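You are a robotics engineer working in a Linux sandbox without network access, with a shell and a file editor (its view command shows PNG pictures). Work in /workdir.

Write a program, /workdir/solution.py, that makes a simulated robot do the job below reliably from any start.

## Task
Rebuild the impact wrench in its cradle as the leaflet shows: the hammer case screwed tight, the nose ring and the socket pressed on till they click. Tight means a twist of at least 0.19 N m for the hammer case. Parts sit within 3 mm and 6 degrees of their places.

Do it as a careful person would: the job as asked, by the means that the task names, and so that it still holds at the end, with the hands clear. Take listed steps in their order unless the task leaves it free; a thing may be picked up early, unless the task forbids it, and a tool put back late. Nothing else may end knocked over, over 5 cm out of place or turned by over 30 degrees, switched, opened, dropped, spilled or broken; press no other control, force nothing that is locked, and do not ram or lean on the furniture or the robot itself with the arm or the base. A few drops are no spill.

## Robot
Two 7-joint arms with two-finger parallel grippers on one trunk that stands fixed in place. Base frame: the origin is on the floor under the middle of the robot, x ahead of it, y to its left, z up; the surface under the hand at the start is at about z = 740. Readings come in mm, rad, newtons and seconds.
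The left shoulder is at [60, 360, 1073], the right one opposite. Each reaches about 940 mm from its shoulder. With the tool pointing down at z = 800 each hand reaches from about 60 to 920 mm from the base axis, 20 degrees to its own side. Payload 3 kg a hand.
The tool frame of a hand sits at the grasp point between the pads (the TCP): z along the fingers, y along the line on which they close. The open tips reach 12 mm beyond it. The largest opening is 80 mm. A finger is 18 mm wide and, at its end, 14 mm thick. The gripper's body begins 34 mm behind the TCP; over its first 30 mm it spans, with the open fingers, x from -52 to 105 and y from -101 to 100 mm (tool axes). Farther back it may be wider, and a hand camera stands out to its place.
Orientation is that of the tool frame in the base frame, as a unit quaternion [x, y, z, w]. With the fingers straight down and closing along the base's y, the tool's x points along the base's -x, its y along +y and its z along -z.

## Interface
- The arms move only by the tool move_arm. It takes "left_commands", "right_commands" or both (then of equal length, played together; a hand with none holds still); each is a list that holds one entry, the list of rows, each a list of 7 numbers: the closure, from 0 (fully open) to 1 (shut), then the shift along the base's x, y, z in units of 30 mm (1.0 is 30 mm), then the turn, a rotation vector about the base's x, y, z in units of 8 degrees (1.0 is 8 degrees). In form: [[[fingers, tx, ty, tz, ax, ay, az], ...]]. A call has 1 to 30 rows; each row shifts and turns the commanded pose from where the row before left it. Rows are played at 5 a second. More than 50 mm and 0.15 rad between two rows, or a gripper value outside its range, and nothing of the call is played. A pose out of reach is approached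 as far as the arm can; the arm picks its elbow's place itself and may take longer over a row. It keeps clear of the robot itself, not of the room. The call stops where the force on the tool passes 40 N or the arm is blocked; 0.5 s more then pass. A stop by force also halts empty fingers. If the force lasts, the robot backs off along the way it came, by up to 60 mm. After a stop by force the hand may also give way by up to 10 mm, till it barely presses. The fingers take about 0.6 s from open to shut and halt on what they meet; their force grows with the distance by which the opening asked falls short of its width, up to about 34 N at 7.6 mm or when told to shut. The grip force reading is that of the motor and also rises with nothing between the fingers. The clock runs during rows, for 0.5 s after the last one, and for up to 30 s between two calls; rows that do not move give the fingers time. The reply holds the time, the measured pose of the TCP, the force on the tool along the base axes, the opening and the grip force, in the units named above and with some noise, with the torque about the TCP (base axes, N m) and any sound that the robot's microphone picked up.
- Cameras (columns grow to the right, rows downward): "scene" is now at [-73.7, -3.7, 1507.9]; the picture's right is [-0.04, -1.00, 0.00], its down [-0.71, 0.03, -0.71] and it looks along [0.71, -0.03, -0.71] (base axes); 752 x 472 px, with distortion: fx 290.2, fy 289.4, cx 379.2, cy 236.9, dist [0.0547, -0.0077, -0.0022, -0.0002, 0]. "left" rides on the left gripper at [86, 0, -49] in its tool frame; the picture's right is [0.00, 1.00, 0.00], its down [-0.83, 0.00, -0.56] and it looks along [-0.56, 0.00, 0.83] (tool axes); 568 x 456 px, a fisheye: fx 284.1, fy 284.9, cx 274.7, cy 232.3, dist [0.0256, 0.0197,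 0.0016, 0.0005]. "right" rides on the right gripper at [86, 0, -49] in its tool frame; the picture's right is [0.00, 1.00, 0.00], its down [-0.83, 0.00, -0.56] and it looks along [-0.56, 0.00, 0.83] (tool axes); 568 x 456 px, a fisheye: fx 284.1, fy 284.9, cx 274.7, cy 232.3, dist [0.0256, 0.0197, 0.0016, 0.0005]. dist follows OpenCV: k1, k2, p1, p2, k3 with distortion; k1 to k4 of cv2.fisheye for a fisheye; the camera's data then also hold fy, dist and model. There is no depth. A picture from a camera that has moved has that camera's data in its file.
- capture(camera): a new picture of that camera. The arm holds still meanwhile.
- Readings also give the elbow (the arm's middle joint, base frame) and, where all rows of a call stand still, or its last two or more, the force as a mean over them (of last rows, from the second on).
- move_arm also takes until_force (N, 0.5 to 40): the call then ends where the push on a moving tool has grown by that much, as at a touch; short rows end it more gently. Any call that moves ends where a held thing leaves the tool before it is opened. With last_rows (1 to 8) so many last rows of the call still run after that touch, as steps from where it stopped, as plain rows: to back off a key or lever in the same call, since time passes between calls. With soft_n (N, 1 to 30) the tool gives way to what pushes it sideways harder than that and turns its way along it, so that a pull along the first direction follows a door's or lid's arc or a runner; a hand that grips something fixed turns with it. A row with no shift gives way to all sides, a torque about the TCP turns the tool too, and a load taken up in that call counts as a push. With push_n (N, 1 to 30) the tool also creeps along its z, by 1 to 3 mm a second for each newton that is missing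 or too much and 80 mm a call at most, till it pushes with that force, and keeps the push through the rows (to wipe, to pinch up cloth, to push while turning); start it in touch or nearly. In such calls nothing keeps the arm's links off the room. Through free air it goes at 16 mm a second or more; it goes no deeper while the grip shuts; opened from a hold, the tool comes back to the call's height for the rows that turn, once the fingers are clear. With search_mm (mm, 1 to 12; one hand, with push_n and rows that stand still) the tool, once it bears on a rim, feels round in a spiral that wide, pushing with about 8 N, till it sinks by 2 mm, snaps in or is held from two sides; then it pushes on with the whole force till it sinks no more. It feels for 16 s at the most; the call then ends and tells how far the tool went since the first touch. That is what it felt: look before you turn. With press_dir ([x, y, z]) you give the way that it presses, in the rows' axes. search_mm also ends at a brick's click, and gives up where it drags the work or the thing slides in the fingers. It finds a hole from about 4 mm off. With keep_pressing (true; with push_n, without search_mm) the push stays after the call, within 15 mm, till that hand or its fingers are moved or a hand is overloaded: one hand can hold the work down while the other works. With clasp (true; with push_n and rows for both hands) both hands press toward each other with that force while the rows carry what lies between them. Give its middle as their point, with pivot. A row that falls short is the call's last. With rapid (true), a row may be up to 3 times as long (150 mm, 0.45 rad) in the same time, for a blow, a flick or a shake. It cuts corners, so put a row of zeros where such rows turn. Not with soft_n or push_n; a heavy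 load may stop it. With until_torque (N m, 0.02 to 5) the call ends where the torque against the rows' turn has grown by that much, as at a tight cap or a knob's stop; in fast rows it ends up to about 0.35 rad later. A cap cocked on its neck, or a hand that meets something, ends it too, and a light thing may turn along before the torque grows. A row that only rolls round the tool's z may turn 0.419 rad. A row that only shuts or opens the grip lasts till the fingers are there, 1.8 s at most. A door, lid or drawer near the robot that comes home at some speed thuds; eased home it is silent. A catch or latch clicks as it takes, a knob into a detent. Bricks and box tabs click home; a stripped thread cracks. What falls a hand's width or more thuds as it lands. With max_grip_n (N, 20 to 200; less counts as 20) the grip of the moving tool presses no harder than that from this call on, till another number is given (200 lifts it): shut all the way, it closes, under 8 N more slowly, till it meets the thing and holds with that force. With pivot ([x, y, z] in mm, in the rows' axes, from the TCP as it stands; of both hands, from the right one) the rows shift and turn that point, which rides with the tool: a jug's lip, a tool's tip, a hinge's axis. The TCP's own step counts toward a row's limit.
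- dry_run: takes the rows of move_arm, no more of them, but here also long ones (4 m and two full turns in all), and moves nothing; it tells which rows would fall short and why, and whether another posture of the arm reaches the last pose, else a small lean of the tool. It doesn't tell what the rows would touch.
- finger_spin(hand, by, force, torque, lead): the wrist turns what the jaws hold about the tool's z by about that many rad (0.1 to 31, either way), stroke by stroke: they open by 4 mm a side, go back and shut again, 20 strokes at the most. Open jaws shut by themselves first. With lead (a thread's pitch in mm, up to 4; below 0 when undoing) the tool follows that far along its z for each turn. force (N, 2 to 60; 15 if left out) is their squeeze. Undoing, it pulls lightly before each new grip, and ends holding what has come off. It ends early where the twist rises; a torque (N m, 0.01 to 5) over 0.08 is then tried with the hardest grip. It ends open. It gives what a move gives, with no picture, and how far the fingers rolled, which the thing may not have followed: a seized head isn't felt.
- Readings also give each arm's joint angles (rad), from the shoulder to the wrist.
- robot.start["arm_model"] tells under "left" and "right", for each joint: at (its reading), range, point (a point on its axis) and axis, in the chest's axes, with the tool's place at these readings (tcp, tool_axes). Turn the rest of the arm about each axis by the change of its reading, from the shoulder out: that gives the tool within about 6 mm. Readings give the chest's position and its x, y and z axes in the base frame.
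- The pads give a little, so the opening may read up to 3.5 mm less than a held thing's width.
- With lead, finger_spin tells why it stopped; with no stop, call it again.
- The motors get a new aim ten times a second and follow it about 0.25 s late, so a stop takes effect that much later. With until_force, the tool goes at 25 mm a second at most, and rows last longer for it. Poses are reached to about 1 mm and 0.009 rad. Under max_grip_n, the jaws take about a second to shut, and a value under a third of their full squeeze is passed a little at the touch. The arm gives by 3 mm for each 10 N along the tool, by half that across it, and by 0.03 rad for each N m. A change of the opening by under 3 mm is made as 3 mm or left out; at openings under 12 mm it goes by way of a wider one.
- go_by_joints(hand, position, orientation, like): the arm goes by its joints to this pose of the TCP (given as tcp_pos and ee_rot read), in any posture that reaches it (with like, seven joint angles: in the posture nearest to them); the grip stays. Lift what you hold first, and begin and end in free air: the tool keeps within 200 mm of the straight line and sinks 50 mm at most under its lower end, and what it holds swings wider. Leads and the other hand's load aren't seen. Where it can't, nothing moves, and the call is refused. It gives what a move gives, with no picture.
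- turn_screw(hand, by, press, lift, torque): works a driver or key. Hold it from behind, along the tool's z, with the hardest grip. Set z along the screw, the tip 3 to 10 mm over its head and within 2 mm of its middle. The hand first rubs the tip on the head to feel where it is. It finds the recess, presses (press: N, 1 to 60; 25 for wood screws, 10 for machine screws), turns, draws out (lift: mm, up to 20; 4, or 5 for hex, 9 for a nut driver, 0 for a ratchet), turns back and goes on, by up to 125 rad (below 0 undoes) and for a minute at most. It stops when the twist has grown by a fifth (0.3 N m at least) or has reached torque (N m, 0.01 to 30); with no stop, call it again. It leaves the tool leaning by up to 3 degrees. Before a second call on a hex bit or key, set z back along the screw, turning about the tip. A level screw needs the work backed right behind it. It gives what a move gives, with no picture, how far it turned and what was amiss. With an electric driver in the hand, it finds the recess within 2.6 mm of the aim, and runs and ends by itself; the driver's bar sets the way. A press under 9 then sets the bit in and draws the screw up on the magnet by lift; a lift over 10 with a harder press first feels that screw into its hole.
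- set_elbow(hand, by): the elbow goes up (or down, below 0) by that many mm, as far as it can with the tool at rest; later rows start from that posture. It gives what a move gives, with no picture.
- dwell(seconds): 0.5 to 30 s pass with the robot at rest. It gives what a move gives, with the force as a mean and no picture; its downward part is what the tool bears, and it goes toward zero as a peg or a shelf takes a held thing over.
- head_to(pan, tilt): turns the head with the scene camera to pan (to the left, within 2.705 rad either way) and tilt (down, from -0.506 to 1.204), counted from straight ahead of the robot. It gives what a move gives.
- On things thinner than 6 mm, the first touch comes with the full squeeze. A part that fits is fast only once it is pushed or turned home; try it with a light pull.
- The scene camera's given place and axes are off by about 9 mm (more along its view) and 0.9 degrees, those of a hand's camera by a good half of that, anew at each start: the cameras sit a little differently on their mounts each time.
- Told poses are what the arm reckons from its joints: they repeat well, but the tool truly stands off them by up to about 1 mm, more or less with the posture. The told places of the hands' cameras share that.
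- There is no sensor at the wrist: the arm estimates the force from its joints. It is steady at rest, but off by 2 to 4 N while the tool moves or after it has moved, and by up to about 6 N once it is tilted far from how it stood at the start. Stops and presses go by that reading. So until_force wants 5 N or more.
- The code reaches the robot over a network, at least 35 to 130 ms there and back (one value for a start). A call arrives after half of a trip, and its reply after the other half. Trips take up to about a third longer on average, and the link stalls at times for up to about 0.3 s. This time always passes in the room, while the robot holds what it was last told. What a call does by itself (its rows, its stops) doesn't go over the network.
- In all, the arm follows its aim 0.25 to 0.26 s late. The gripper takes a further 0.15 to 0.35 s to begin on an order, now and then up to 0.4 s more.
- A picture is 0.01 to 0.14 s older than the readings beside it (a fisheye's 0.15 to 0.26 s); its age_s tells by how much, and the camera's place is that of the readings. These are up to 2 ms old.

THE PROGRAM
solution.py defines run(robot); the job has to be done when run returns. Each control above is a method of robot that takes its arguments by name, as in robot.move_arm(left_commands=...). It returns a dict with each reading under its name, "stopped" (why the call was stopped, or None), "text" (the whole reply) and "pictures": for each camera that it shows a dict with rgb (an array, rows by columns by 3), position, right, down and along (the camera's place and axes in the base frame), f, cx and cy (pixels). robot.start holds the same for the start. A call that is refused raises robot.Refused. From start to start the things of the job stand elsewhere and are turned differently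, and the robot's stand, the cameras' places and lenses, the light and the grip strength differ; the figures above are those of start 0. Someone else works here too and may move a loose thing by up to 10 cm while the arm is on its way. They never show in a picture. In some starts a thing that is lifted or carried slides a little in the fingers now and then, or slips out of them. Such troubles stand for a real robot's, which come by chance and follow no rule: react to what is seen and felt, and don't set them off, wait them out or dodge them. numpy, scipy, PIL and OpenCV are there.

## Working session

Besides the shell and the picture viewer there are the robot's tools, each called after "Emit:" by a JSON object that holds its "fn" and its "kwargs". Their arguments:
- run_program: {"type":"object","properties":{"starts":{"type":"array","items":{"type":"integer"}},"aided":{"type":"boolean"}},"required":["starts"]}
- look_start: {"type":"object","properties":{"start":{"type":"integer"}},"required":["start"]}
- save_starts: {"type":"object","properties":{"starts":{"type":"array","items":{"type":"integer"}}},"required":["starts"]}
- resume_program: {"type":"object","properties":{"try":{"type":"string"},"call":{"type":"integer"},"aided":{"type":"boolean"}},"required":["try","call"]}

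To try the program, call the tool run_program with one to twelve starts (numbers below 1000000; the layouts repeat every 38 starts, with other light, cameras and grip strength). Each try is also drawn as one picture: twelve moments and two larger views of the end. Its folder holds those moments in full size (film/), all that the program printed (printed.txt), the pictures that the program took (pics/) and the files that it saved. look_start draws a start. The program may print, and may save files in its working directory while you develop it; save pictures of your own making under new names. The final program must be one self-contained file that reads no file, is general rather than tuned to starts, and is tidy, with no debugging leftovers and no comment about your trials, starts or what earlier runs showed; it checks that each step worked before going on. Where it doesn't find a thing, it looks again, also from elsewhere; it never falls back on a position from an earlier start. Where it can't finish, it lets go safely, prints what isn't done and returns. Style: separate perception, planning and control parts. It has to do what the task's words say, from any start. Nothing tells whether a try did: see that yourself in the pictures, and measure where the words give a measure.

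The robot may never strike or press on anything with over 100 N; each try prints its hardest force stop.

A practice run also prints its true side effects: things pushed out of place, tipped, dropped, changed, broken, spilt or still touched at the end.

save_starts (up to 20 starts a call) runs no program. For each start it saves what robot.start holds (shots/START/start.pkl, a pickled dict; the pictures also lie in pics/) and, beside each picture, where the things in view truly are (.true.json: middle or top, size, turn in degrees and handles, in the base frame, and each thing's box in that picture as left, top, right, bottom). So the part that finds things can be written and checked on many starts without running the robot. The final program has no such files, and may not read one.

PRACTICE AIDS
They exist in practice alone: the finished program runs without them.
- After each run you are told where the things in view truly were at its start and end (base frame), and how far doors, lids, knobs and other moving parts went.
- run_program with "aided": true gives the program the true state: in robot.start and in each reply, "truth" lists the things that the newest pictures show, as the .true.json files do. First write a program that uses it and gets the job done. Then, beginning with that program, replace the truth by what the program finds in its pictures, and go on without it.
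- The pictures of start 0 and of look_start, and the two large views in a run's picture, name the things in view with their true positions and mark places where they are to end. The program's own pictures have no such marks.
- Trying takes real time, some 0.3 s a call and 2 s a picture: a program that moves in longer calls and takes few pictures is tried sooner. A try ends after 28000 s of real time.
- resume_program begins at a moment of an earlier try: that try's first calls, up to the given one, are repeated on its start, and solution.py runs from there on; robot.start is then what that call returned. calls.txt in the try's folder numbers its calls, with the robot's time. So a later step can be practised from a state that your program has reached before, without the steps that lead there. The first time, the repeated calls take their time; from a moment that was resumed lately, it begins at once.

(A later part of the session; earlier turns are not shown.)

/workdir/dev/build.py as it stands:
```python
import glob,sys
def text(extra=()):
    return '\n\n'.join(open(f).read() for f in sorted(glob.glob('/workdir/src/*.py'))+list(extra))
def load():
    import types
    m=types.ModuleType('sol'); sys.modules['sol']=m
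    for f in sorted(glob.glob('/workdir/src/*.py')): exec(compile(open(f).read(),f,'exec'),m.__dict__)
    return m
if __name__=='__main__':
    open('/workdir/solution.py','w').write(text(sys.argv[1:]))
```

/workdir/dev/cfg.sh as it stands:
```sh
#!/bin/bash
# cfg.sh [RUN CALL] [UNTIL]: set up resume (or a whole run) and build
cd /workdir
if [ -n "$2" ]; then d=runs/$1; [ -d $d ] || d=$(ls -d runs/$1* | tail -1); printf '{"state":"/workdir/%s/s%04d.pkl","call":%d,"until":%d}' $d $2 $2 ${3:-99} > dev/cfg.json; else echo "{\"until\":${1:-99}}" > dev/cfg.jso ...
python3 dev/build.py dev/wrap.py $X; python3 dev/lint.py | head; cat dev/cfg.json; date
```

```bash
cd /workdir && dev/cfg.sh | grep -v "attr?"; python3 dev/lint.py | grep -v "attr?"; df -h . | tail -1; du -sh runs
```

```text
{"until":99}
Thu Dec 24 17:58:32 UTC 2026
/dev/vda        252G  5.0G   77G   7% /
3.4G	runs
```

Emit:
{"fn": "run_program", "kwargs": {"starts": [10,27,3,14,15,16,17,19,20,21]}}

```text
start 10: the program ran to its end; ended at 987 s after 382 calls; force stops 0; side effects: none; picture: runs/032_start10/film.png
truly, at the start (base frame, mm): copper wound stator middle [669.0, 358.0, 765.0], turned -41.0 degrees; magnet rotor middle [593.0, 277.0, 781.0], turned 35.0 degrees; bearing plate middle [699.0, 167.0, 755.0], turned 47.0 degrees; planet carrier middle [624.0, 186.0, 758.0], turned -6.0 degrees; brass planet gear middle [775.0, 335.0, 758.0], turned -90.0 degrees; brass planet gear middle [785.0, 295.0, 758.0], turned -90.0 degrees; brass planet gear middle [775.0, 257.0, 758.0], turned -90.0 degrees; ring gear middle [832.0, 360.0, 752.0], turned 80.0 degrees; cam shaft middle [554.0, 355.0, 769.0], turned -130.0 degrees; brass spring seat middle [630.0, -200.0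, 761.0], turned -90.0 degrees; blue spring middle [671.0, -147.0, 755.0], turned 78.0 degrees; impact hammer middle [636.0, -343.0, 764.0], turned 11.0 degrees; winged anvil middle [727.0, -201.0, 770.0], turned -5.0 degrees; white thrust washer middle [697.0, -262.0, 758.0], turned -90.0 degrees; hammer case middle [814.0, -186.0, 778.0], turned -99.0 degrees; rubber nose ring middle [775.0, -310.0, 754.0], turned -90.0 degrees
truly, at the end (base frame, mm): hammer case middle [666.0, 0.0, 852.0], turned -111.0 degrees; rubber nose ring middle [666.0, 0.0, 894.0], turned -81.0 degrees; black nut socket middle [666.0, 0.0, 920.0], turned 86.0 degrees; motor parts board middle [700.0, 265.0, 751.0], turned -90.0 degrees; hammer parts board middle [700.0, -265.0, 751.0], turned -90.0 degrees; stripped wrench body middle [734.0, 1.0, 805.0], turned -90.0 degrees; service cradle middle [740.0, 0.0, 767.0], turned -90.0 degrees; wrench leaflet middle [1020.0, 118.0, 873.0], turned -85.0 degrees
The wrench is rebuilt.

start 27: the program ran to its end; ended at 1219 s after 523 calls; force stops 0; side effects: none; picture: runs/032_start27/film.png
truly, at the start (base frame, mm): copper wound stator middle [584.0, 288.0, 765.0], turned 93.0 degrees; magnet rotor middle [528.0, 396.0, 752.0], turned 88.0 degrees; bearing plate middle [627.0, 206.0, 755.0], turned -9.0 degrees; planet carrier middle [763.0, 241.0, 758.0], turned -178.0 degrees; brass planet gear middle [766.0, 375.0, 758.0], turned -87.0 degrees; brass planet gear middle [778.0, 336.0, 758.0], turned -87.0 degrees; brass planet gear middle [770.0, 297.0, 758.0], turned -87.0 degrees; ring gear middle [837.0, 261.0, 752.0], turned -91.0 degrees; cam shaft middle [831.0, 380.0, 770.0], turned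 167.0 degrees; brass spring seat middle [681.0, -132.0, 761.0], turned -100.0 degrees; blue spring middle [616.0, -97.0, 755.0], turned 105.0 degrees; impact hammer middle [598.0, -290.0, 760.0], turned -74.0 degrees; winged anvil middle [590.0, -147.0, 749.0], turned -79.0 degrees; white thrust washer middle [736.0, -205.0, 758.0], turned -100.0 degrees; hammer case middle [822.0, -141.0, 778.0], turned 79.0 degrees; rubber nose ring middle [806.0, -254.0, 754.0], turned -128.0 degrees
truly, at the end (base frame, mm): hammer case middle [665.0, 50.0, 852.0], turned -106.0 degrees; rubber nose ring middle [666.0, 50.0, 894.0], turned -122.0 degrees; black nut socket middle [666.0, 49.0, 920.0], turned 176.0 degrees; motor parts board middle [695.0, 301.0, 751.0], turned -87.0 degrees; hammer parts board middle [738.0, -208.0, 751.0], turned -100.0 degrees; stripped wrench body middle [734.0, 50.0, 805.0], turned -90.0 degrees; service cradle middle [740.0, 50.0, 767.0], turned -90.0 degrees; wrench leaflet middle [1035.0, 44.0, 873.0], turned -98.0 degrees
The wrench is rebuilt.

start 3: the program ran to its end; ended at 1179 s after 466 calls; force stops 0; side effects: none; picture: runs/032_start3/film.png
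truly, at the start (base frame, mm): copper wound stator middle [615.0, 281.0, 762.0], turned 57.0 degrees; magnet rotor middle [617.0, 133.0, 781.0], turned -163.0 degrees; bearing plate middle [705.0, 98.0, 755.0], turned -87.0 degrees; planet carrier middle [703.0, 50.0, 754.0], turned 131.0 degrees; brass planet gear middle [778.0, 242.0, 758.0], turned -87.0 degrees; brass planet gear middle [790.0, 203.0, 758.0], turned -87.0 degrees; brass planet gear middle [781.0, 164.0, 758.0], turned -87.0 degrees; ring gear middle [770.0, 113.0, 756.0], turned -4.0 degrees; cam shaft middle [729.0, 267.0, 774.0], turned -163.0 degrees; brass spring seat middle [642.0, -300.0, 761.0], turned -92.0 degrees; blue spring middle [844.0, -420.0, 756.0], turned -46.0 degrees; impact hammer middle [580.0, -485.0, 760.0], turned -37.0 degrees; winged anvil middle [556.0, -362.0, 761.0], turned 113.0 degrees; white thrust washer middle [707.0, -364.0, 758.0], turned -92.0 degrees; hammer case middle [771.0, -248.0, 776.0], turned 58.0 degrees; rubber nose ring middle [783.0, -414.0, 754.0], turned -92.0 degrees
truly, at the end (base frame, mm): hammer case middle [665.0, -101.0, 852.0], turned -120.0 degrees; rubber nose ring middle [665.0, -101.0, 894.0], turned -89.0 degrees; black nut socket middle [666.0, -101.0, 920.0], turned 84.0 degrees; hammer parts board middle [710.0, -366.0, 751.0], turned -92.0 degrees; motor parts board middle [706.0, 168.0, 751.0], turned -87.0 degrees; stripped wrench body middle [734.0, -100.0, 805.0], turned -90.0 degrees; service cradle middle [740.0, -100.0, 767.0], turned -90.0 degrees; wrench leaflet middle [1038.0, -6.0, 873.0], turned -78.0 degrees
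The wrench is rebuilt.

start 14: the program ran to its end; ended at 1145 s after 455 calls; force stops 0; side effects: none; picture: runs/032_start14/film.png
truly, at the start (base frame, mm): copper wound stator middle [588.0, 173.0, 765.0], turned 11.0 degrees; magnet rotor middle [644.0, 409.0, 752.0], turned -178.0 degrees; bearing plate middle [766.0, 163.0, 755.0], turned 120.0 degrees; planet carrier middle [560.0, 325.0, 754.0], turned 167.0 degrees; brass planet gear middle [775.0, 335.0, 758.0], turned -90.0 degrees; brass planet gear middle [785.0, 295.0, 758.0], turned -90.0 degrees; brass planet gear middle [775.0, 257.0, 758.0], turned -90.0 degrees; ring gear middle [843.0, 191.0, 752.0], turned 167.0 degrees; cam shaft middle [738.0, 197.0, 774.0], turned 119.0 degrees; brass spring seat middle [630.0, -200.0, 761.0], turned -90.0 degrees; blue spring middle [579.0, -182.0, 760.0], turned -82.0 degrees; impact hammer middle [580.0, -421.0, 755.0], turned 103.0 degrees; winged anvil middle [843.0, -174.0, 761.0], turned -163.0 degrees; white thrust washer middle [697.0, -262.0, 758.0], turned -90.0 degrees; hammer case middle [768.0, -202.0, 778.0], turned -168.0 degrees; rubber nose ring middle [806.0, -315.0, 754.0], turned -138.0 degrees
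truly, at the end (base frame, mm): hammer case middle [665.0, 0.0, 852.0], turned -161.0 degrees; rubber nose ring middle [665.0, 0.0, 894.0], turned -127.0 degrees; black nut socket middle [666.0, 1.0, 920.0], turned -88.0 degrees; hammer parts board middle [700.0, -265.0, 751.0], turned -90.0 degrees; motor parts board middle [700.0, 265.0, 751.0], turned -90.0 degrees; stripped wrench body middle [734.0, 0.0, 805.0], turned -90.0 degrees; service cradle middle [740.0, 0.0, 767.0], turned -90.0 degrees; wrench leaflet middle [1026.0, -113.0, 873.0], turned -86.0 degrees
The wrench is rebuilt.

start 15: the program ran to its end; ended at 1065 s after 415 calls; force stops 1, the hardest at 40 N; side effects: none; picture: runs/032_start15/film.png
truly, at the start (base frame, mm): copper wound stator middle [567.0, 376.0, 760.0], turned 141.0 degrees; magnet rotor middle [608.0, 179.0, 781.0], turned 12.0 degrees; bearing plate middle [571.0, 283.0, 751.0], turned 144.0 degrees; planet carrier middle [666.0, 300.0, 758.0], turned -92.0 degrees; brass planet gear middle [787.0, 329.0, 758.0], turned -93.0 degrees; brass planet gear middle [795.0, 288.0, 758.0], turned -93.0 degrees; brass planet gear middle [783.0, 251.0, 758.0], turned -93.0 degrees; ring gear middle [723.0, 162.0, 756.0], turned -99.0 degrees; cam shaft middle [694.0, 388.0, 765.0], turned -79.0 degrees; brass spring seat middle [621.0, -190.0, 761.0], turned -91.0 degrees; blue spring middle [775.0, -243.0, 760.0], turned -111.0 degrees; impact hammer middle [596.0, -371.0, 761.0], turned 77.0 degrees; winged anvil middle [716.0, -120.0, 749.0], turned -23.0 degrees; white thrust washer middle [687.0, -253.0, 758.0], turned -91.0 degrees; hammer case middle [837.0, -177.0, 774.0], turned 0.0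 degrees; rubber nose ring middle [590.0, -291.0, 754.0], turned -133.0 degrees
truly, at the end (base frame, mm): hammer case middle [666.0, 0.0, 852.0], turned -83.0 degrees; rubber nose ring middle [666.0, 0.0, 894.0], turned -120.0 degrees; black nut socket middle [666.0, 0.0, 920.0], turned -86.0 degrees; hammer parts board middle [691.0, -257.0, 751.0], turned -91.0 degrees; motor parts board middle [708.0, 263.0, 751.0], turned -93.0 degrees; stripped wrench body middle [734.0, 0.0, 805.0], turned -90.0 degrees; service cradle middle [740.0, 0.0, 767.0], turned -90.0 degrees; wrench leaflet middle [1020.0, -37.0, 873.0], turned -85.0 degrees
The wrench is rebuilt.

start 16: the program ran to its end; ended at 1013 s after 408 calls; force stops 1, the hardest at 40 N; side effects: none; picture: runs/032_start16/film.png
truly, at the start (base frame, mm): copper wound stator middle [556.0, 182.0, 761.0], turned 144.0 degrees; magnet rotor middle [838.0, 216.0, 772.0], turned 121.0 degrees; bearing plate middle [625.0, 90.0, 751.0], turned 175.0 degrees; planet carrier middle [692.0, 340.0, 749.0], turned -4.0 degrees; brass planet gear middle [775.0, 285.0, 758.0], turned -90.0 degrees; brass planet gear middle [785.0, 245.0, 758.0], turned -90.0 degrees; brass planet gear middle [775.0, 207.0, 758.0], turned -90.0 degrees; ring gear middle [706.0, 276.0, 756.0], turned 74.0 degrees; cam shaft middle [640.0, 157.0, 774.0], turned -107.0 degrees; brass spring seat middle [630.0, -250.0, 761.0], turned -90.0 degrees; blue spring middle [566.0, -241.0, 756.0], turned -33.0 degrees; impact hammer middle [599.0, -391.0, 764.0], turned -25.0 degrees; winged anvil middle [541.0, -320.0, 749.0], turned 111.0 degrees; white thrust washer middle [697.0, -312.0, 758.0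], turned -90.0 degrees; hammer case middle [785.0, -221.0, 778.0], turned -153.0 degrees; rubber nose ring middle [757.0, -337.0, 754.0], turned -18.0 degrees
truly, at the end (base frame, mm): hammer case middle [666.0, -50.0, 852.0], turned -131.0 degrees; rubber nose ring middle [666.0, -50.0, 894.0], turned -2.0 degrees; black nut socket middle [666.0, -49.0, 920.0], turned -93.0 degrees; hammer parts board middle [700.0, -315.0, 751.0], turned -90.0 degrees; motor parts board middle [700.0, 215.0, 751.0], turned -90.0 degrees; stripped wrench body middle [734.0, -49.0, 805.0], turned -90.0 degrees; service cradle middle [740.0, -50.0, 767.0], turned -90.0 degrees; wrench leaflet middle [1034.0, -30.0, 873.0], turned -92.0 degrees
The wrench is rebuilt.

start 17: the program ran to its end; ended at 1029 s after 413 calls; force stops 0; side effects: none; picture: runs/032_start17/film.png
truly, at the start (base frame, mm): copper wound stator middle [687.0, 227.0, 765.0], turned -57.0 degrees; magnet rotor middle [589.0, 313.0, 781.0], turned -106.0 degrees; bearing plate middle [728.0, 141.0, 752.0], turned -105.0 degrees; planet carrier middle [723.0, 370.0, 756.0], turned -179.0 degrees; brass planet gear middle [780.0, 337.0, 758.0], turned -80.0 degrees; brass planet gear middle [797.0, 299.0, 758.0], turned -80.0 degrees; brass planet gear middle [794.0, 260.0, 758.0], turned -80.0 degrees; ring gear middle [621.0, 174.0, 756.0], turned 2.0 degrees; cam shaft middle [687.0, 162.0, 774.0], turned -179.0 degrees; brass spring seat middle [630.0, -200.0, 761.0], turned -90.0 degrees; blue spring middle [741.0, -144.0, 755.0], turned -101.0 degrees; impact hammer middle [553.0, -349.0, 759.0], turned 97.0 degrees; winged anvil middle [748.0, -230.0, 770.0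], turned 168.0 degrees; white thrust washer middle [697.0, -262.0, 758.0], turned -90.0 degrees; hammer case middle [913.0, -209.0, 769.0], turned -2.0 degrees; rubber nose ring middle [775.0, -310.0, 754.0], turned -90.0 degrees
truly, at the end (base frame, mm): hammer case middle [665.0, 0.0, 852.0], turned 40.0 degrees; rubber nose ring middle [665.0, 0.0, 894.0], turned -74.0 degrees; black nut socket middle [666.0, 0.0, 920.0], turned -92.0 degrees; hammer parts board middle [700.0, -265.0, 751.0], turned -90.0 degrees; motor parts board middle [718.0, 255.0, 751.0], turned -80.0 degrees; stripped wrench body middle [734.0, 1.0, 805.0], turned -90.0 degrees; service cradle middle [740.0, 0.0, 767.0], turned -90.0 degrees; wrench leaflet middle [1026.0, -13.0, 873.0], turned -88.0 degrees
The wrench is rebuilt.

start 19: the program ran to its end; ended at 1006 s after 406 calls; force stops 0; side effects: none; picture: runs/032_start19/film.png
truly, at the start (base frame, mm): copper wound stator middle [627.0, 299.0, 765.0], turned -87.0 degrees; magnet rotor middle [652.0, 186.0, 781.0], turned -124.0 degrees; bearing plate middle [704.0, 138.0, 754.0], turned 129.0 degrees; planet carrier middle [580.0, 154.0, 758.0], turned 96.0 degrees; brass planet gear middle [767.0, 321.0, 758.0], turned -87.0 degrees; brass planet gear middle [779.0, 281.0, 758.0], turned -87.0 degrees; brass planet gear middle [771.0, 243.0, 758.0], turned -87.0 degrees; ring gear middle [778.0, 186.0, 756.0], turned -87.0 degrees; cam shaft middle [695.0, 278.0, 778.0], turned 82.0 degrees; brass spring seat middle [630.0, -200.0, 761.0], turned -90.0 degrees; blue spring middle [593.0, -137.0, 751.0], turned 124.0 degrees; impact hammer middle [604.0, -378.0, 762.0], turned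 27.0 degrees; winged anvil middle [764.0, -237.0, 770.0], turned -5.0 degrees; white thrust washer middle [697.0, -262.0, 758.0], turned -90.0 degrees; hammer case middle [788.0, -109.0, 769.0], turned 89.0 degrees; rubber nose ring middle [775.0, -310.0, 754.0], turned -90.0 degrees
truly, at the end (base frame, mm): hammer case middle [666.0, 0.0, 852.0], turned -19.0 degrees; rubber nose ring middle [666.0, 0.0, 894.0], turned -81.0 degrees; black nut socket middle [666.0, 0.0, 920.0], turned -96.0 degrees; motor parts board middle [695.0, 247.0, 751.0], turned -87.0 degrees; hammer parts board middle [700.0, -265.0, 751.0], turned -90.0 degrees; stripped wrench body middle [734.0, 1.0, 805.0], turned -90.0 degrees; service cradle middle [740.0, 0.0, 767.0], turned -90.0 degrees; wrench leaflet middle [1032.0, 82.0, 873.0], turned -78.0 degrees
The wrench is rebuilt.

start 20: the program ran to its end; ended at 2550 s after 1265 calls; force stops 0; side effects: none; picture: runs/032_start20/film.png
truly, at the start (base frame, mm): copper wound stator middle [566.0, 269.0, 762.0], turned -113.0 degrees; magnet rotor middle [765.0, 184.0, 781.0], turned 8.0 degrees; bearing plate middle [840.0, 180.0, 751.0], turned 124.0 degrees; planet carrier middle [618.0, 194.0, 758.0], turned -64.0 degrees; brass planet gear middle [775.0, 335.0, 758.0], turned -90.0 degrees; brass planet gear middle [785.0, 295.0, 758.0], turned -90.0 degrees; brass planet gear middle [775.0, 257.0, 758.0], turned -90.0 degrees; ring gear middle [572.0, 386.0, 751.0], turned -110.0 degrees; cam shaft middle [696.0, 382.0, 771.0], turned 93.0 degrees; brass spring seat middle [629.0, -186.0, 761.0], turned -91.0 degrees; blue spring middle [753.0, -170.0, 760.0], turned 141.0 degrees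; impact hammer middle [641.0, -453.0, 755.0], turned -149.0 degrees; winged anvil middle [844.0, -321.0, 761.0], turned -115.0 degrees; white thrust washer middle [695.0, -249.0, 758.0], turned -91.0 degrees; hammer case middle [837.0, -220.0, 776.0], turned -23.0 degrees; rubber nose ring middle [772.0, -298.0, 754.0], turned -91.0 degrees
truly, at the end (base frame, mm): bearing plate middle [666.0, 0.0, 811.0], turned 116.0 degrees; planet carrier middle [666.0, -1.0, 826.0], turned 30.0 degrees; brass planet gear middle [660.0, -11.0, 826.0], turned -168.0 degrees; brass planet gear middle [660.0, 9.0, 826.0], turned -91.0 degrees; brass planet gear middle [678.0, -1.0, 826.0], turned -34.0 degrees; ring gear middle [666.0, -1.0, 823.0], turned -110.0 degrees; cam shaft middle [657.0, 428.0, 765.0], turned 162.0 degrees; brass spring seat middle [629.0, -186.0, 761.0], turned -91.0 degrees; blue spring middle [753.0, -170.0, 760.0], turned 141.0 degrees; impact hammer middle [641.0, -453.0, 755.0], turned -149.0 degrees; winged anvil middle [844.0, -321.0, 761.0], turned -115.0 degrees; white thrust washer middle [695.0, -249.0, 758.0], turned -91.0 degrees; hammer case middle [837.0, -220.0, 776.0], turned -23.0 degrees; rubber nose ring middle [772.0, -298.0, 754.0], turned -91.0 degrees; black nut socket middle [747.0, -414.0, 754.0], turned 88.0 degrees; hammer parts board middle [698.0, -252.0, 751.0], turned -91.0 degrees
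Stopping: the cam shaft could not be built in. Not built in: cam shaft, spring seat, spring, hammer, anvil, thrust washer, hammer case, nose ring, soc

start 21: the program ran to its end; ended at 1144 s after 464 calls; force stops 0; side effects: none; picture: runs/032_start21/film.png
truly, at the start (base frame, mm): copper wound stator middle [755.0, 144.0, 765.0], turned -64.0 degrees; magnet rotor middle [762.0, 265.0, 762.0], turned 7.0 degrees; bearing plate middle [845.0, 300.0, 752.0], turned -169.0 degrees; planet carrier middle [704.0, 366.0, 754.0], turned 66.0 degrees; brass planet gear middle [783.0, 317.0, 758.0], turned -88.0 degrees; brass planet gear middle [794.0, 277.0, 758.0], turned -88.0 degrees; brass planet gear middle [786.0, 239.0, 758.0], turned -88.0 degrees; ring gear middle [667.0, 197.0, 756.0], turned -20.0 degrees; cam shaft middle [565.0, 359.0, 765.0], turned 16.0 degrees; brass spring seat middle [630.0, -200.0, 761.0], turned -90.0 degrees; blue spring middle [578.0, -190.0, 760.0], turned -130.0 degrees; impact hammer middle [544.0, -351.0, 755.0], turned -29.0 degrees; winged anvil middle [735.0, -192.0, 770.0], turned -116.0 degrees; white thrust washer middle [697.0, -262.0, 758.0], turned -90.0 degrees; hammer case middle [911.0, -201.0, 769.0], turned -12.0 degrees; rubber nose ring middle [775.0, -310.0, 754.0], turned -90.0 degrees
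truly, at the end (base frame, mm): hammer case middle [666.0, 0.0, 852.0], turned 47.0 degrees; rubber nose ring middle [666.0, 0.0, 894.0], turned -90.0 degrees; black nut socket middle [666.0, 0.0, 920.0], turned 0.0 degrees; motor parts board middle [710.0, 245.0, 751.0], turned -88.0 degrees; hammer parts board middle [700.0, -265.0, 751.0], turned -90.0 degrees; stripped wrench body middle [734.0, 1.0, 805.0], turned -90.0 degrees; service cradle middle [740.0, 0.0, 767.0], turned -90.0 degrees; wrench leaflet middle [1025.0, -49.0, 873.0], turned -86.0 degrees
The wrench is rebuilt.
```

```bash
cd /workdir && ls && ls runs | tail -20 && cat dev/sm.sh && cat dev/sh.sh && wc -l src/*.py
```

```text
dev
pics
runs
shots
solution.py
src
src_bak3
src_bak4
src_bak5
start0
030_start9
031_start27
032_start10
032_start14
032_start15
032_start16
032_start17
032_start19
032_start20
032_start21
032_start27
032_start3
sim0_
sim2_
sim3_
sim4_
sim5_
sim6_
sim7_
sim8_
#!/bin/bash
# sm.sh RUN: one-screen summary of each start of a run
for d in /workdir/runs/$1*; do echo "== $(basename $d) elbow-sets $(grep -c set_el $d/log.txt)"
awk '/^STEP/{s=$2" "$3" #"$(NF-2-($NF=="DOUBT"))} /MISHAP|SEARCH|shove |Error|leant|blocked|PRINT (Stop|The|Look)|^END|thud|left the tool/{sub(/^ +/,""); if($0 ~ /^#/){n=$1; sub(/.*stopped/,"");$0=n $0}; print "  ["s"] "substr($0,1,110)}' $d/log.txt; done
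#!/bin/bash
# sh.sh RUN FROM TO: log between calls
d=$(ls -d /workdir/runs/$1 /workdir/runs/$1* 2>/dev/null | grep -x "/workdir/runs/$1" | head -1); d=${d:-$(ls -d /workdir/runs/$1* | tail -1)}
awk -v a=$2 -v b=$3 '/^   #/{n=substr($1,2)+0} /^STEP/{for(i=1;i<=NF;i++) if($i=="call") n=$(i+1)+0} n>=a && n<=b' $d/log.txt | grep -v "^     reg\|^  housing" | sed "s/move_a //;s/'until_force'/uf/;s/   */ /g;s/; the commanded pose is now the measured one//;s/\[ /[/g" | cut -c1-${4:-150}
    14 src/00_head.py
   219 src/10_geometry.py
   166 src/20_models.py
   157 src/30_view.py
   137 src/35_calib.py
   164 src/40_search.py
   190 src/45_scene.py
   159 src/48_close.py
   125 src/49_bench.py
   200 src/50_space.py
   252 src/55_plan.py
   185 src/60_control.py
    84 src/70_survey.py
   416 src/75_job.py
  2468 total
```

```bash
cd /workdir && cat src/75_job.py
```

```text
# ======================================================================
# The job
# ======================================================================

CASE_PITCH, CASE_RISE, CASE_TORQUE = 1.5, 5.0, 0.3
PRESS_OPENINGS = {NOSE_RING: 37, SOCKET: 6}
NUDGES = [(0, 0, 0), (0, 0, 0), (0.9, 0, 0), (-0.9, 0, 0), (0, 0.9, 0), (0, -0.9, 0)]


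class Job:
    """Takes the parts one after the other and builds them in."""

    def __init__(self, robot):
        readings = {key: value for key, value in robot.start.items() if key != "pictures"}
        self.arms = {side: Arm(robot, side, readings) for side in SIDES}
        self.robot, self.bench = robot, None
        self.worker, self.attempts, self.searches, self.work_in_doubt = self.arms["left"], 0, 0, False

    @property
    def watcher(self):
        return self.other(self.worker)

    def other(self, arm):
        return next(other for other in self.arms.values() if other is not arm)

    # ---- getting about

    def relief(self, arm, more=(), but=None):
        return self.bench.relief(self.other(arm).hand + list(more), but)

    def go(self, arm, final, more=(), short=0.0):
        """Takes the tool over everything to a pose, or to that pose shifted by short, and brings it to rest."""
        relief, goal, arrived = self.relief(arm, more), final.shifted(short), False
        try:
            arrived = arm.travel(plan_route(arm, goal, final, relief))
        except Refusal:
            detour = open_air(arm, self.bench.housing)
            with suppress(Refusal):
                arrived = (arm.travel(plan_route(arm, detour, detour, relief) or straight_route(arm, detour, relief))
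                           and arm.travel(plan_route(arm, goal, final, relief)))
        if not arrived:
            arm.check_load()
            self.bench.barred.append(final)
            raise Mishap(f"the {arm.side} hand did not get to where it was sent")

    def park(self, arm, bearing=0.0, more=()):
        goal = station(arm, self.bench.housing, self.bench.relief(more), bearing)
        if np.linalg.norm(goal.p - arm.aim.p) > 5:
            arm.set_opening(80)
            self.go(arm, goal, more)

    def work_with(self, side, more=()):
        """Gives the work to one arm and takes the other out of its way."""
        self.worker = self.arms[side]
        self.park(self.watcher, more=more)
        return self.worker

    # ---- looking

    def close_views(self, thing):
        """Two pictures of a thing from close by."""
        arm, views = self.worker, []
        arm.set_opening(80)
        for tool in viewpoints(arm, thing, self.relief(arm, [thing.solid]), self.bench.screens(thing)):
            self.go(arm, tool, [thing.solid])
            views.append(arm.look())
        return views

    def work_views(self, thing):
        """Close views of the work, lined up with it, where the thing may be on top."""
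        views = self.close_views(thing)
        for view in views:
            register(view, self.bench.work, [thing.solid])
        return views

    def twin_views(self, thing):
        """A view of the work from each hand, the worker's first, and how far that one was off."""
        views = [self.worker.look(), self.watcher.look()]
        eye = views[0].eye
        for view in views:
            register(view, self.bench.work, self.worker.hand + [thing.solid])
        return views, views[0].eye - eye

    def search(self, side, aside):
        """Looks over one half of the bench anew, from places that lie aside of the survey's."""
        unseen = [(self.bench.next_part.shape, self.bench.homes(self.bench.next_part)[0].shifted(30 * UP))]
        arm, views = self.work_with(side, unseen), []
        arm.set_opening(80)
        for stop in SURVEY + CLOSE_SURVEY:
            with suppress(Mishap):
                self.go(arm, self.relief(arm, unseen).raised(survey_pose(side, self.bench.housing.p + aside, stop)), unseen)
            views.append(arm.look())
        self.bench.review(side, views)

    def seek(self, part):
        """One more search for a part that is not known to lie anywhere, each time from elsewhere."""
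        self.searches += 1
        if self.searches > 2 * len(ASIDES):
            raise GiveUp(f"the {part.name} is not to be found")
        if self.searches == 2 and self.inspect_work(0.35):
            return
        arm = self.worker if self.searches == 1 else self.watcher
        self.search(arm.side, ASIDES[(self.searches - 1) // 2])

    def inspect_work(self, least_score):
        """Tells whether a lost part lies on the work; if not, makes sure that the tallest part still stands."""
        part = self.bench.next_part
        expected = Thing(part, self.bench.homes(part)[0])
        self.work_with(self.worker.side, [expected.solid])
        views = self.work_views(Thing(part, expected.pose.shifted(10 * UP)))
        if part in self.bench.missing:
            seen = find_on_work(views, part, expected.pose, self.bench.screens(expected))
            if seen.score > least_score:
                self.bench.add(seen, expected.pose, part not in (CASE, NOSE_RING, SOCKET))
                return True
        self.bench.verify_stack(views)
        return False

    def locate(self, thing):
        """Corrects a loose thing's pose by close views, or else forgets it. Tells whether it is there."""
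        self.work_with(self.bench.side_of(thing.middle))
        views = self.close_views(thing)
        seen = recognise(views, thing, -7, 7, self.bench.screens(thing))
        if seen.score < (0.36 if self.searches < 2 else 0.3):
            self.bench.loose.remove(thing)
            return False
        thing.pose, thing.score = (drive_end_first(views, seen) if thing.part is SOCKET else seen).pose, seen.score
        return True

    # ---- taking and putting down

    def reach_for(self, grasp):
        """Brings the open fingers round a thing, after a last look at it. Returns the thing as seen."""
        arm, thing = self.worker, Thing(grasp.thing.part, grasp.tool @ grasp.load.pose)
        arm.set_opening(grasp.opening)
        self.go(arm, grasp.tool, short=-HOVER * grasp.tool.axis)
        seen = refit([arm.look()], thing, self.bench.screens(grasp.thing), (2, 2, 0.03), (0.1, 0.1, 0.1))
        if seen.score < 0.25 or np.linalg.norm(seen.middle - thing.middle) > 2.5:
            raise Mishap(f"the {thing.part.name} has moved")
        tool = grasp.tool.shifted(seen.middle - thing.middle)
        arm.move(*[tool.shifted(-way * tool.axis) for way in (7, 4, 2, 1, 0)], pace=5, still=2, until_force=8)
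        contact, planned = (pad_contact(seen.part, seen.pose.inv() @ pose) for pose in (arm.pose.shifted(tool.axis), tool))
        if np.linalg.norm(arm.pose.p - tool.p) > 5 or contact < min(0.8 * planned, 6):
            arm.back_off(HOVER)
            raise Mishap(f"the fingers met something on their way to the {thing.part.name}")
        return seen

    def pick(self, grasp):
        """Takes a loose thing; a grasp that fails is not tried twice."""
        arm = self.worker
        try:
            seen = self.reach_for(grasp)
            held = arm.pose.inv() @ seen.pose
            pinch = held.inv().p[2] * UP
            arm.grip(Thing(seen.part, held.shifted((0, -held(pinch)[1], 0))))
        except Mishap:
            self.bench.barred.append(grasp.tool)
            raise
        self.bench.loose.remove(grasp.thing)
        self.searches = 0

    def put_down(self, choices):
        """Sets the load on the bench, in the first of the listed places that the hand can reach."""
        arm, load = self.worker, self.worker.load
        for homes in choices:
            setting = best_setting(arm, load, homes, self.relief(arm), 8)
            if setting:
                self.go(arm, setting.tool, short=20 * UP)
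                arm.move(setting.tool.shifted((setting.fall - 1.5) * UP), pace=1.5, still=2, until_force=5)
                self.bench.loose.append(at_rest(load.part, setting.home))
                return arm.let_go(HOVER)
        raise GiveUp(f"there is no place to put the {load.part.name} down")

    def relocate(self, thing):
        """Moves a thing to a place from which it is easier to build in. Tells whether there was a way."""
        arm = self.worker
        places = self.bench.waiting_places(arm, thing, self.relief(arm))
        plan = relocation(arm, thing, places, self.bench.homes(thing.part), self.relief(arm, but=thing))
        if plan:
            self.pick(plan.grasp)
            self.put_down([[plan.setting.home]])
        return bool(plan)

    def shove(self, thing):
        """Pushes a thing toward free room. Tells whether there was a way."""
        arm = self.worker
        shove = best_shove(arm, thing, self.relief(arm, but=thing))
        if shove:
            self.bench.barred.append(shove.tool)
            self.reach_for(shove)
            arm.move(arm.aim.shifted(shove.shift), pace=2, still=3, until_force=10)
            thing.pose = thing.pose.shifted(0.85 * (arm.pose.p - shove.tool.p) * (1, 1, 0))
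            arm.move(arm.aim.shifted(-2 * unit(shove.shift)), still=2)
            arm.back_off(HOVER)
        return bool(shove)

    def shift_aside(self, thing):
        """Moves a thing that cannot be built in as it lies, or else a neighbour that is in the way."""
        for mover in [thing] + self.bench.neighbours(thing):
            if (mover is thing or self.locate(mover)) and (self.relocate(mover) or self.shove(mover)):
                return
        raise Mishap(f"the {thing.part.name} cannot be taken as it lies")

    # ---- setting in

    def measure_load(self):
        """Finds how the load sits in the fingers, against the housing. Tells whether it has slid."""
        arm = self.worker
        arm.check_load()
        part, held = arm.load.part, arm.load.pose
        views, arm.drift = self.twin_views(Thing(part, arm.pose @ held))
        seen = fit_held(views, part, held, self.bench.work + arm.hand)
        if seen.score < 0.2:
            raise Mishap(f"the {part.name} is not seen in the fingers")
        arm.load = Thing(part, views[0].tool.inv() @ seen.pose)
        return np.linalg.norm(arm.load.pose(part.shape.skin) - held(part.shape.skin), axis=1).max() > 3.5

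    def line_up(self, setting):
        """Brings the load over its place until it is seen to sit still. Returns the setting that then fits."""
        arm, part = self.worker, self.worker.load.part

        def best_of(homes):
            return best_setting(arm, arm.load, homes, self.relief(arm), part.fall + 1.5)

        in_place = setting is not None
        for _ in range(4):
            setting = setting or best_of(self.bench.homes(part))
            if setting is None:
                break
            if not in_place:
                self.go(arm, setting.tool, short=(self.bench.entry(part, setting.home) + 16) * UP)
            slid, in_place = self.measure_load(), False
            setting = best_of([setting.home])
            if setting and not slid:
                return setting
        raise Mishap(f"the {part.name} cannot be set in as it is held")

    def set_in(self):
        """Lowers the load until it is in its place and lets it go. Returns its home."""
        arm, part, setting = self.worker, self.worker.load.part, None
        for nudge in NUDGES:
            setting = self.line_up(setting)
            tool = setting.tool.shifted(-arm.drift)
            above = tool.shifted((max(self.bench.entry(part, setting.home), setting.fall) + 4) * UP + nudge)
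            arm.settle(above)
            arm.sink(arm.aim.p[2] - tool.p[2] - setting.fall + 1.5, 6)
            arm.check_load()
            if arm.pose.p[2] - tool.p[2] < max(part.fall, setting.fall) + 1:
                arm.let_go(HOVER)
                return setting.home
            arm.move(above.shifted(2 * UP), pace=4, still=4)
        raise Mishap(f"the {part.name} does not go into its place")

    def look_at_part(self, part, home):
        """A part that was let go at its home, as the hands see it; from closer by if in doubt."""
        expected = Thing(part, home)
        views, _ = self.twin_views(expected)
        seen = fit_seated(views, part, home, self.bench.work + self.worker.hand)
        if seen.score < 0.36 or not is_home(seen, home):
            seen = find_on_work(self.work_views(expected), part, home, self.bench.screens(expected))
        if seen.score < 0.3:
            raise Mishap(f"the {part.name} is not seen in its place")
        return seen

    # ---- fastening

    def turn_case(self, home, angle):
        """Turns the case from above. Tells whether it has stopped at the full twist and stays so."""
        arm, opening, start = self.worker, CASE.waist[0] + 10, home.shifted(CASE_RISE * UP)
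        tool = from_above(arm, start(CASE.holds[0] * UP), self.relief(arm), opening)
        arm.set_opening(opening)
        self.go(arm, tool, [(CASE.shape, start)], 35 * UP)
        arm.move(tool, pace=5, still=2, until_force=8)
        tight = False
        for _ in range(5 if angle > 0 else 1):
            tight = tight or arm.spin(angle, CASE_TORQUE, CASE_PITCH)
        arm.open_to(opening)
        arm.back_off(HOVER)
        return tight

    def screw_on(self, home):
        """Screws the case tight; if it jams askew, turns it back and starts anew."""
        for _ in range(3):
            tight, seen = self.turn_case(home, 20), self.look_at_part(CASE, home)
            if is_home(seen, home) == tight:
                return seen, tight
            if tight:
                self.turn_case(home, -7)
        raise GiveUp("the hammer case does not screw on tight")

    def press_on(self, part, home):
        """Presses a part down with the fingertips. Tells whether it has clicked."""
        arm, opening, room = self.worker, PRESS_OPENINGS[part], part.fall + 6
        tool = from_above(arm, home((part.shape.height + FINGERTIP) * UP), self.relief(arm), opening)
        arm.set_opening(opening)
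        for depth in (14, 22, 26):
            if not arm.heard_click:
                self.go(arm, tool, [(part.shape, home.shifted(part.fall * UP))], room * UP)
                arm.sink(room + depth, 33)
                arm.move(tool.shifted(HOVER * UP), pace=10, still=4)
        return arm.heard_click

    def find_square_drive(self):
        """Measures how the anvil's square drive stands, now that the case is on."""
        anvil, ring = self.bench.latest(ANVIL.name), self.bench.latest(NOSE_RING.name)
        self.work_with(self.worker.side)
        views = self.work_views(Thing(NOSE_RING, ring.pose.shifted(10 * UP)))
        seen = fit_square(views, anvil, [thing.solid for thing in self.bench.stack[-2:]])
        if seen.score > 0.25:
            anvil.pose = seen.pose

    def find_square_hole(self):
        """Shows the held socket's underside to the other hand, to learn how its square hole is turned."""
        arm, watcher = self.worker, self.watcher
        holding, watching = showing(arm, arm.load.pose, self.bench.housing, self.relief(arm))
        aside = watching.shifted(60 * watcher.outward)
        self.go(arm, holding)
        watcher.move(aside, watching, still=4)
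        views = [arm.look(), watcher.look(), watcher.look()]
        watcher.move(aside)
        self.park(watcher)
        arm.check_load()
        seen = fit_held(views[:2], SOCKET, arm.load.pose, arm.hand[:1])
        angle, clear = square_turn(views[1:], seen)
        arm.load = Thing(SOCKET, views[0].tool.inv() @ seen.pose @ Pose(turn(UP, angle)))
        if clear < 0.15:
            raise Mishap("the socket's square hole is not seen")

    # ---- the whole

    def build_in(self, thing):
        """One attempt to bring a loose thing into its place."""
        part = thing.part
        if part is SOCKET:
            self.find_square_drive()
        if not self.locate(thing):
            return
        arm, relief = self.worker, self.relief(self.worker, but=thing)
        plan = best_plan(arm, grasps(arm, thing, relief), self.bench.homes(part), relief, part.fall)
        if plan is None:
            return self.shift_aside(thing)
        self.park(self.watcher, watching_bearing(self.watcher, plan))
        self.pick(plan.grasp)
        if part is SOCKET:
            self.find_square_hole()
        home = self.set_in()
        if part is CASE:
            seen, fast = self.screw_on(home)
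        else:
            fast = part not in PRESS_OPENINGS or self.press_on(part, home)
            seen = self.look_at_part(part, home)
        if not self.bench.add(seen, home, fast):
            raise Mishap(f"the {part.name} does not sit right")

    def free_hand(self):
        arm = self.worker
        if arm.load:
            thing = Thing(arm.load.part, Pose(tool_axes()) @ arm.load.pose)
            self.put_down(self.bench.waiting_places(arm, thing, self.relief(arm)))

    def advance(self):
        """Does the next thing that is due: tidying after a mishap, a search or an attempt."""
        self.free_hand()
        part = self.bench.next_part
        thing = next((thing for thing in self.bench.loose if thing.part is part), None)
        if self.work_in_doubt:
            self.work_in_doubt = False
            self.inspect_work(0.42)
        elif thing and self.attempts % 6 == 5:
            self.search(self.bench.side_of(thing.middle), ASIDES[self.attempts // 6 % len(ASIDES)])
        elif thing:
            self.build_in(thing)
        else:
            self.seek(part)

    def finish(self):
        """Works until all parts are built in."""
        self.bench = survey(list(self.arms.values()), self.robot.start["pictures"])
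        most = 0
        while len(self.bench.stack) < len(STEPS):
            try:
                self.advance()
            except Mishap as mishap:
                print(f"Trying again: {mishap}.")
                self.work_in_doubt |= np.linalg.norm((self.worker.pose.p - self.bench.housing.p)[:2]) < 70
            self.attempts += 1
            if len(self.bench.stack) > most:
                most, self.attempts, self.searches = len(self.bench.stack), 0, 0
                self.bench.barred.clear()
            elif self.attempts > 28:
                raise GiveUp(f"the {self.bench.next_part.name} could not be built in")

    def clear_hands(self):
        """Puts down what is held and takes both hands away from the work."""
        if self.bench is None:
            return
        with suppress(Mishap, GiveUp):
            self.free_hand()
        with suppress(Mishap):
            if self.worker.load:
                self.worker.sink(self.worker.pose.p[2] - TABLE, 5)
                self.worker.let_go(HOVER)
        for arm in (self.watcher, self.worker):
            with suppress(Mishap):
                self.park(arm)


def run(robot):
    job = Job(robot)
    try:
        job.finish()
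        print("The wrench is rebuilt.")
    except GiveUp as reason:
        undone = STEPS[len(job.bench.stack):] if job.bench else STEPS
        print(f"Stopping: {reason}. Not built in: {', '.join(part.name for part in undone)}.")
    job.clear_hands()
```

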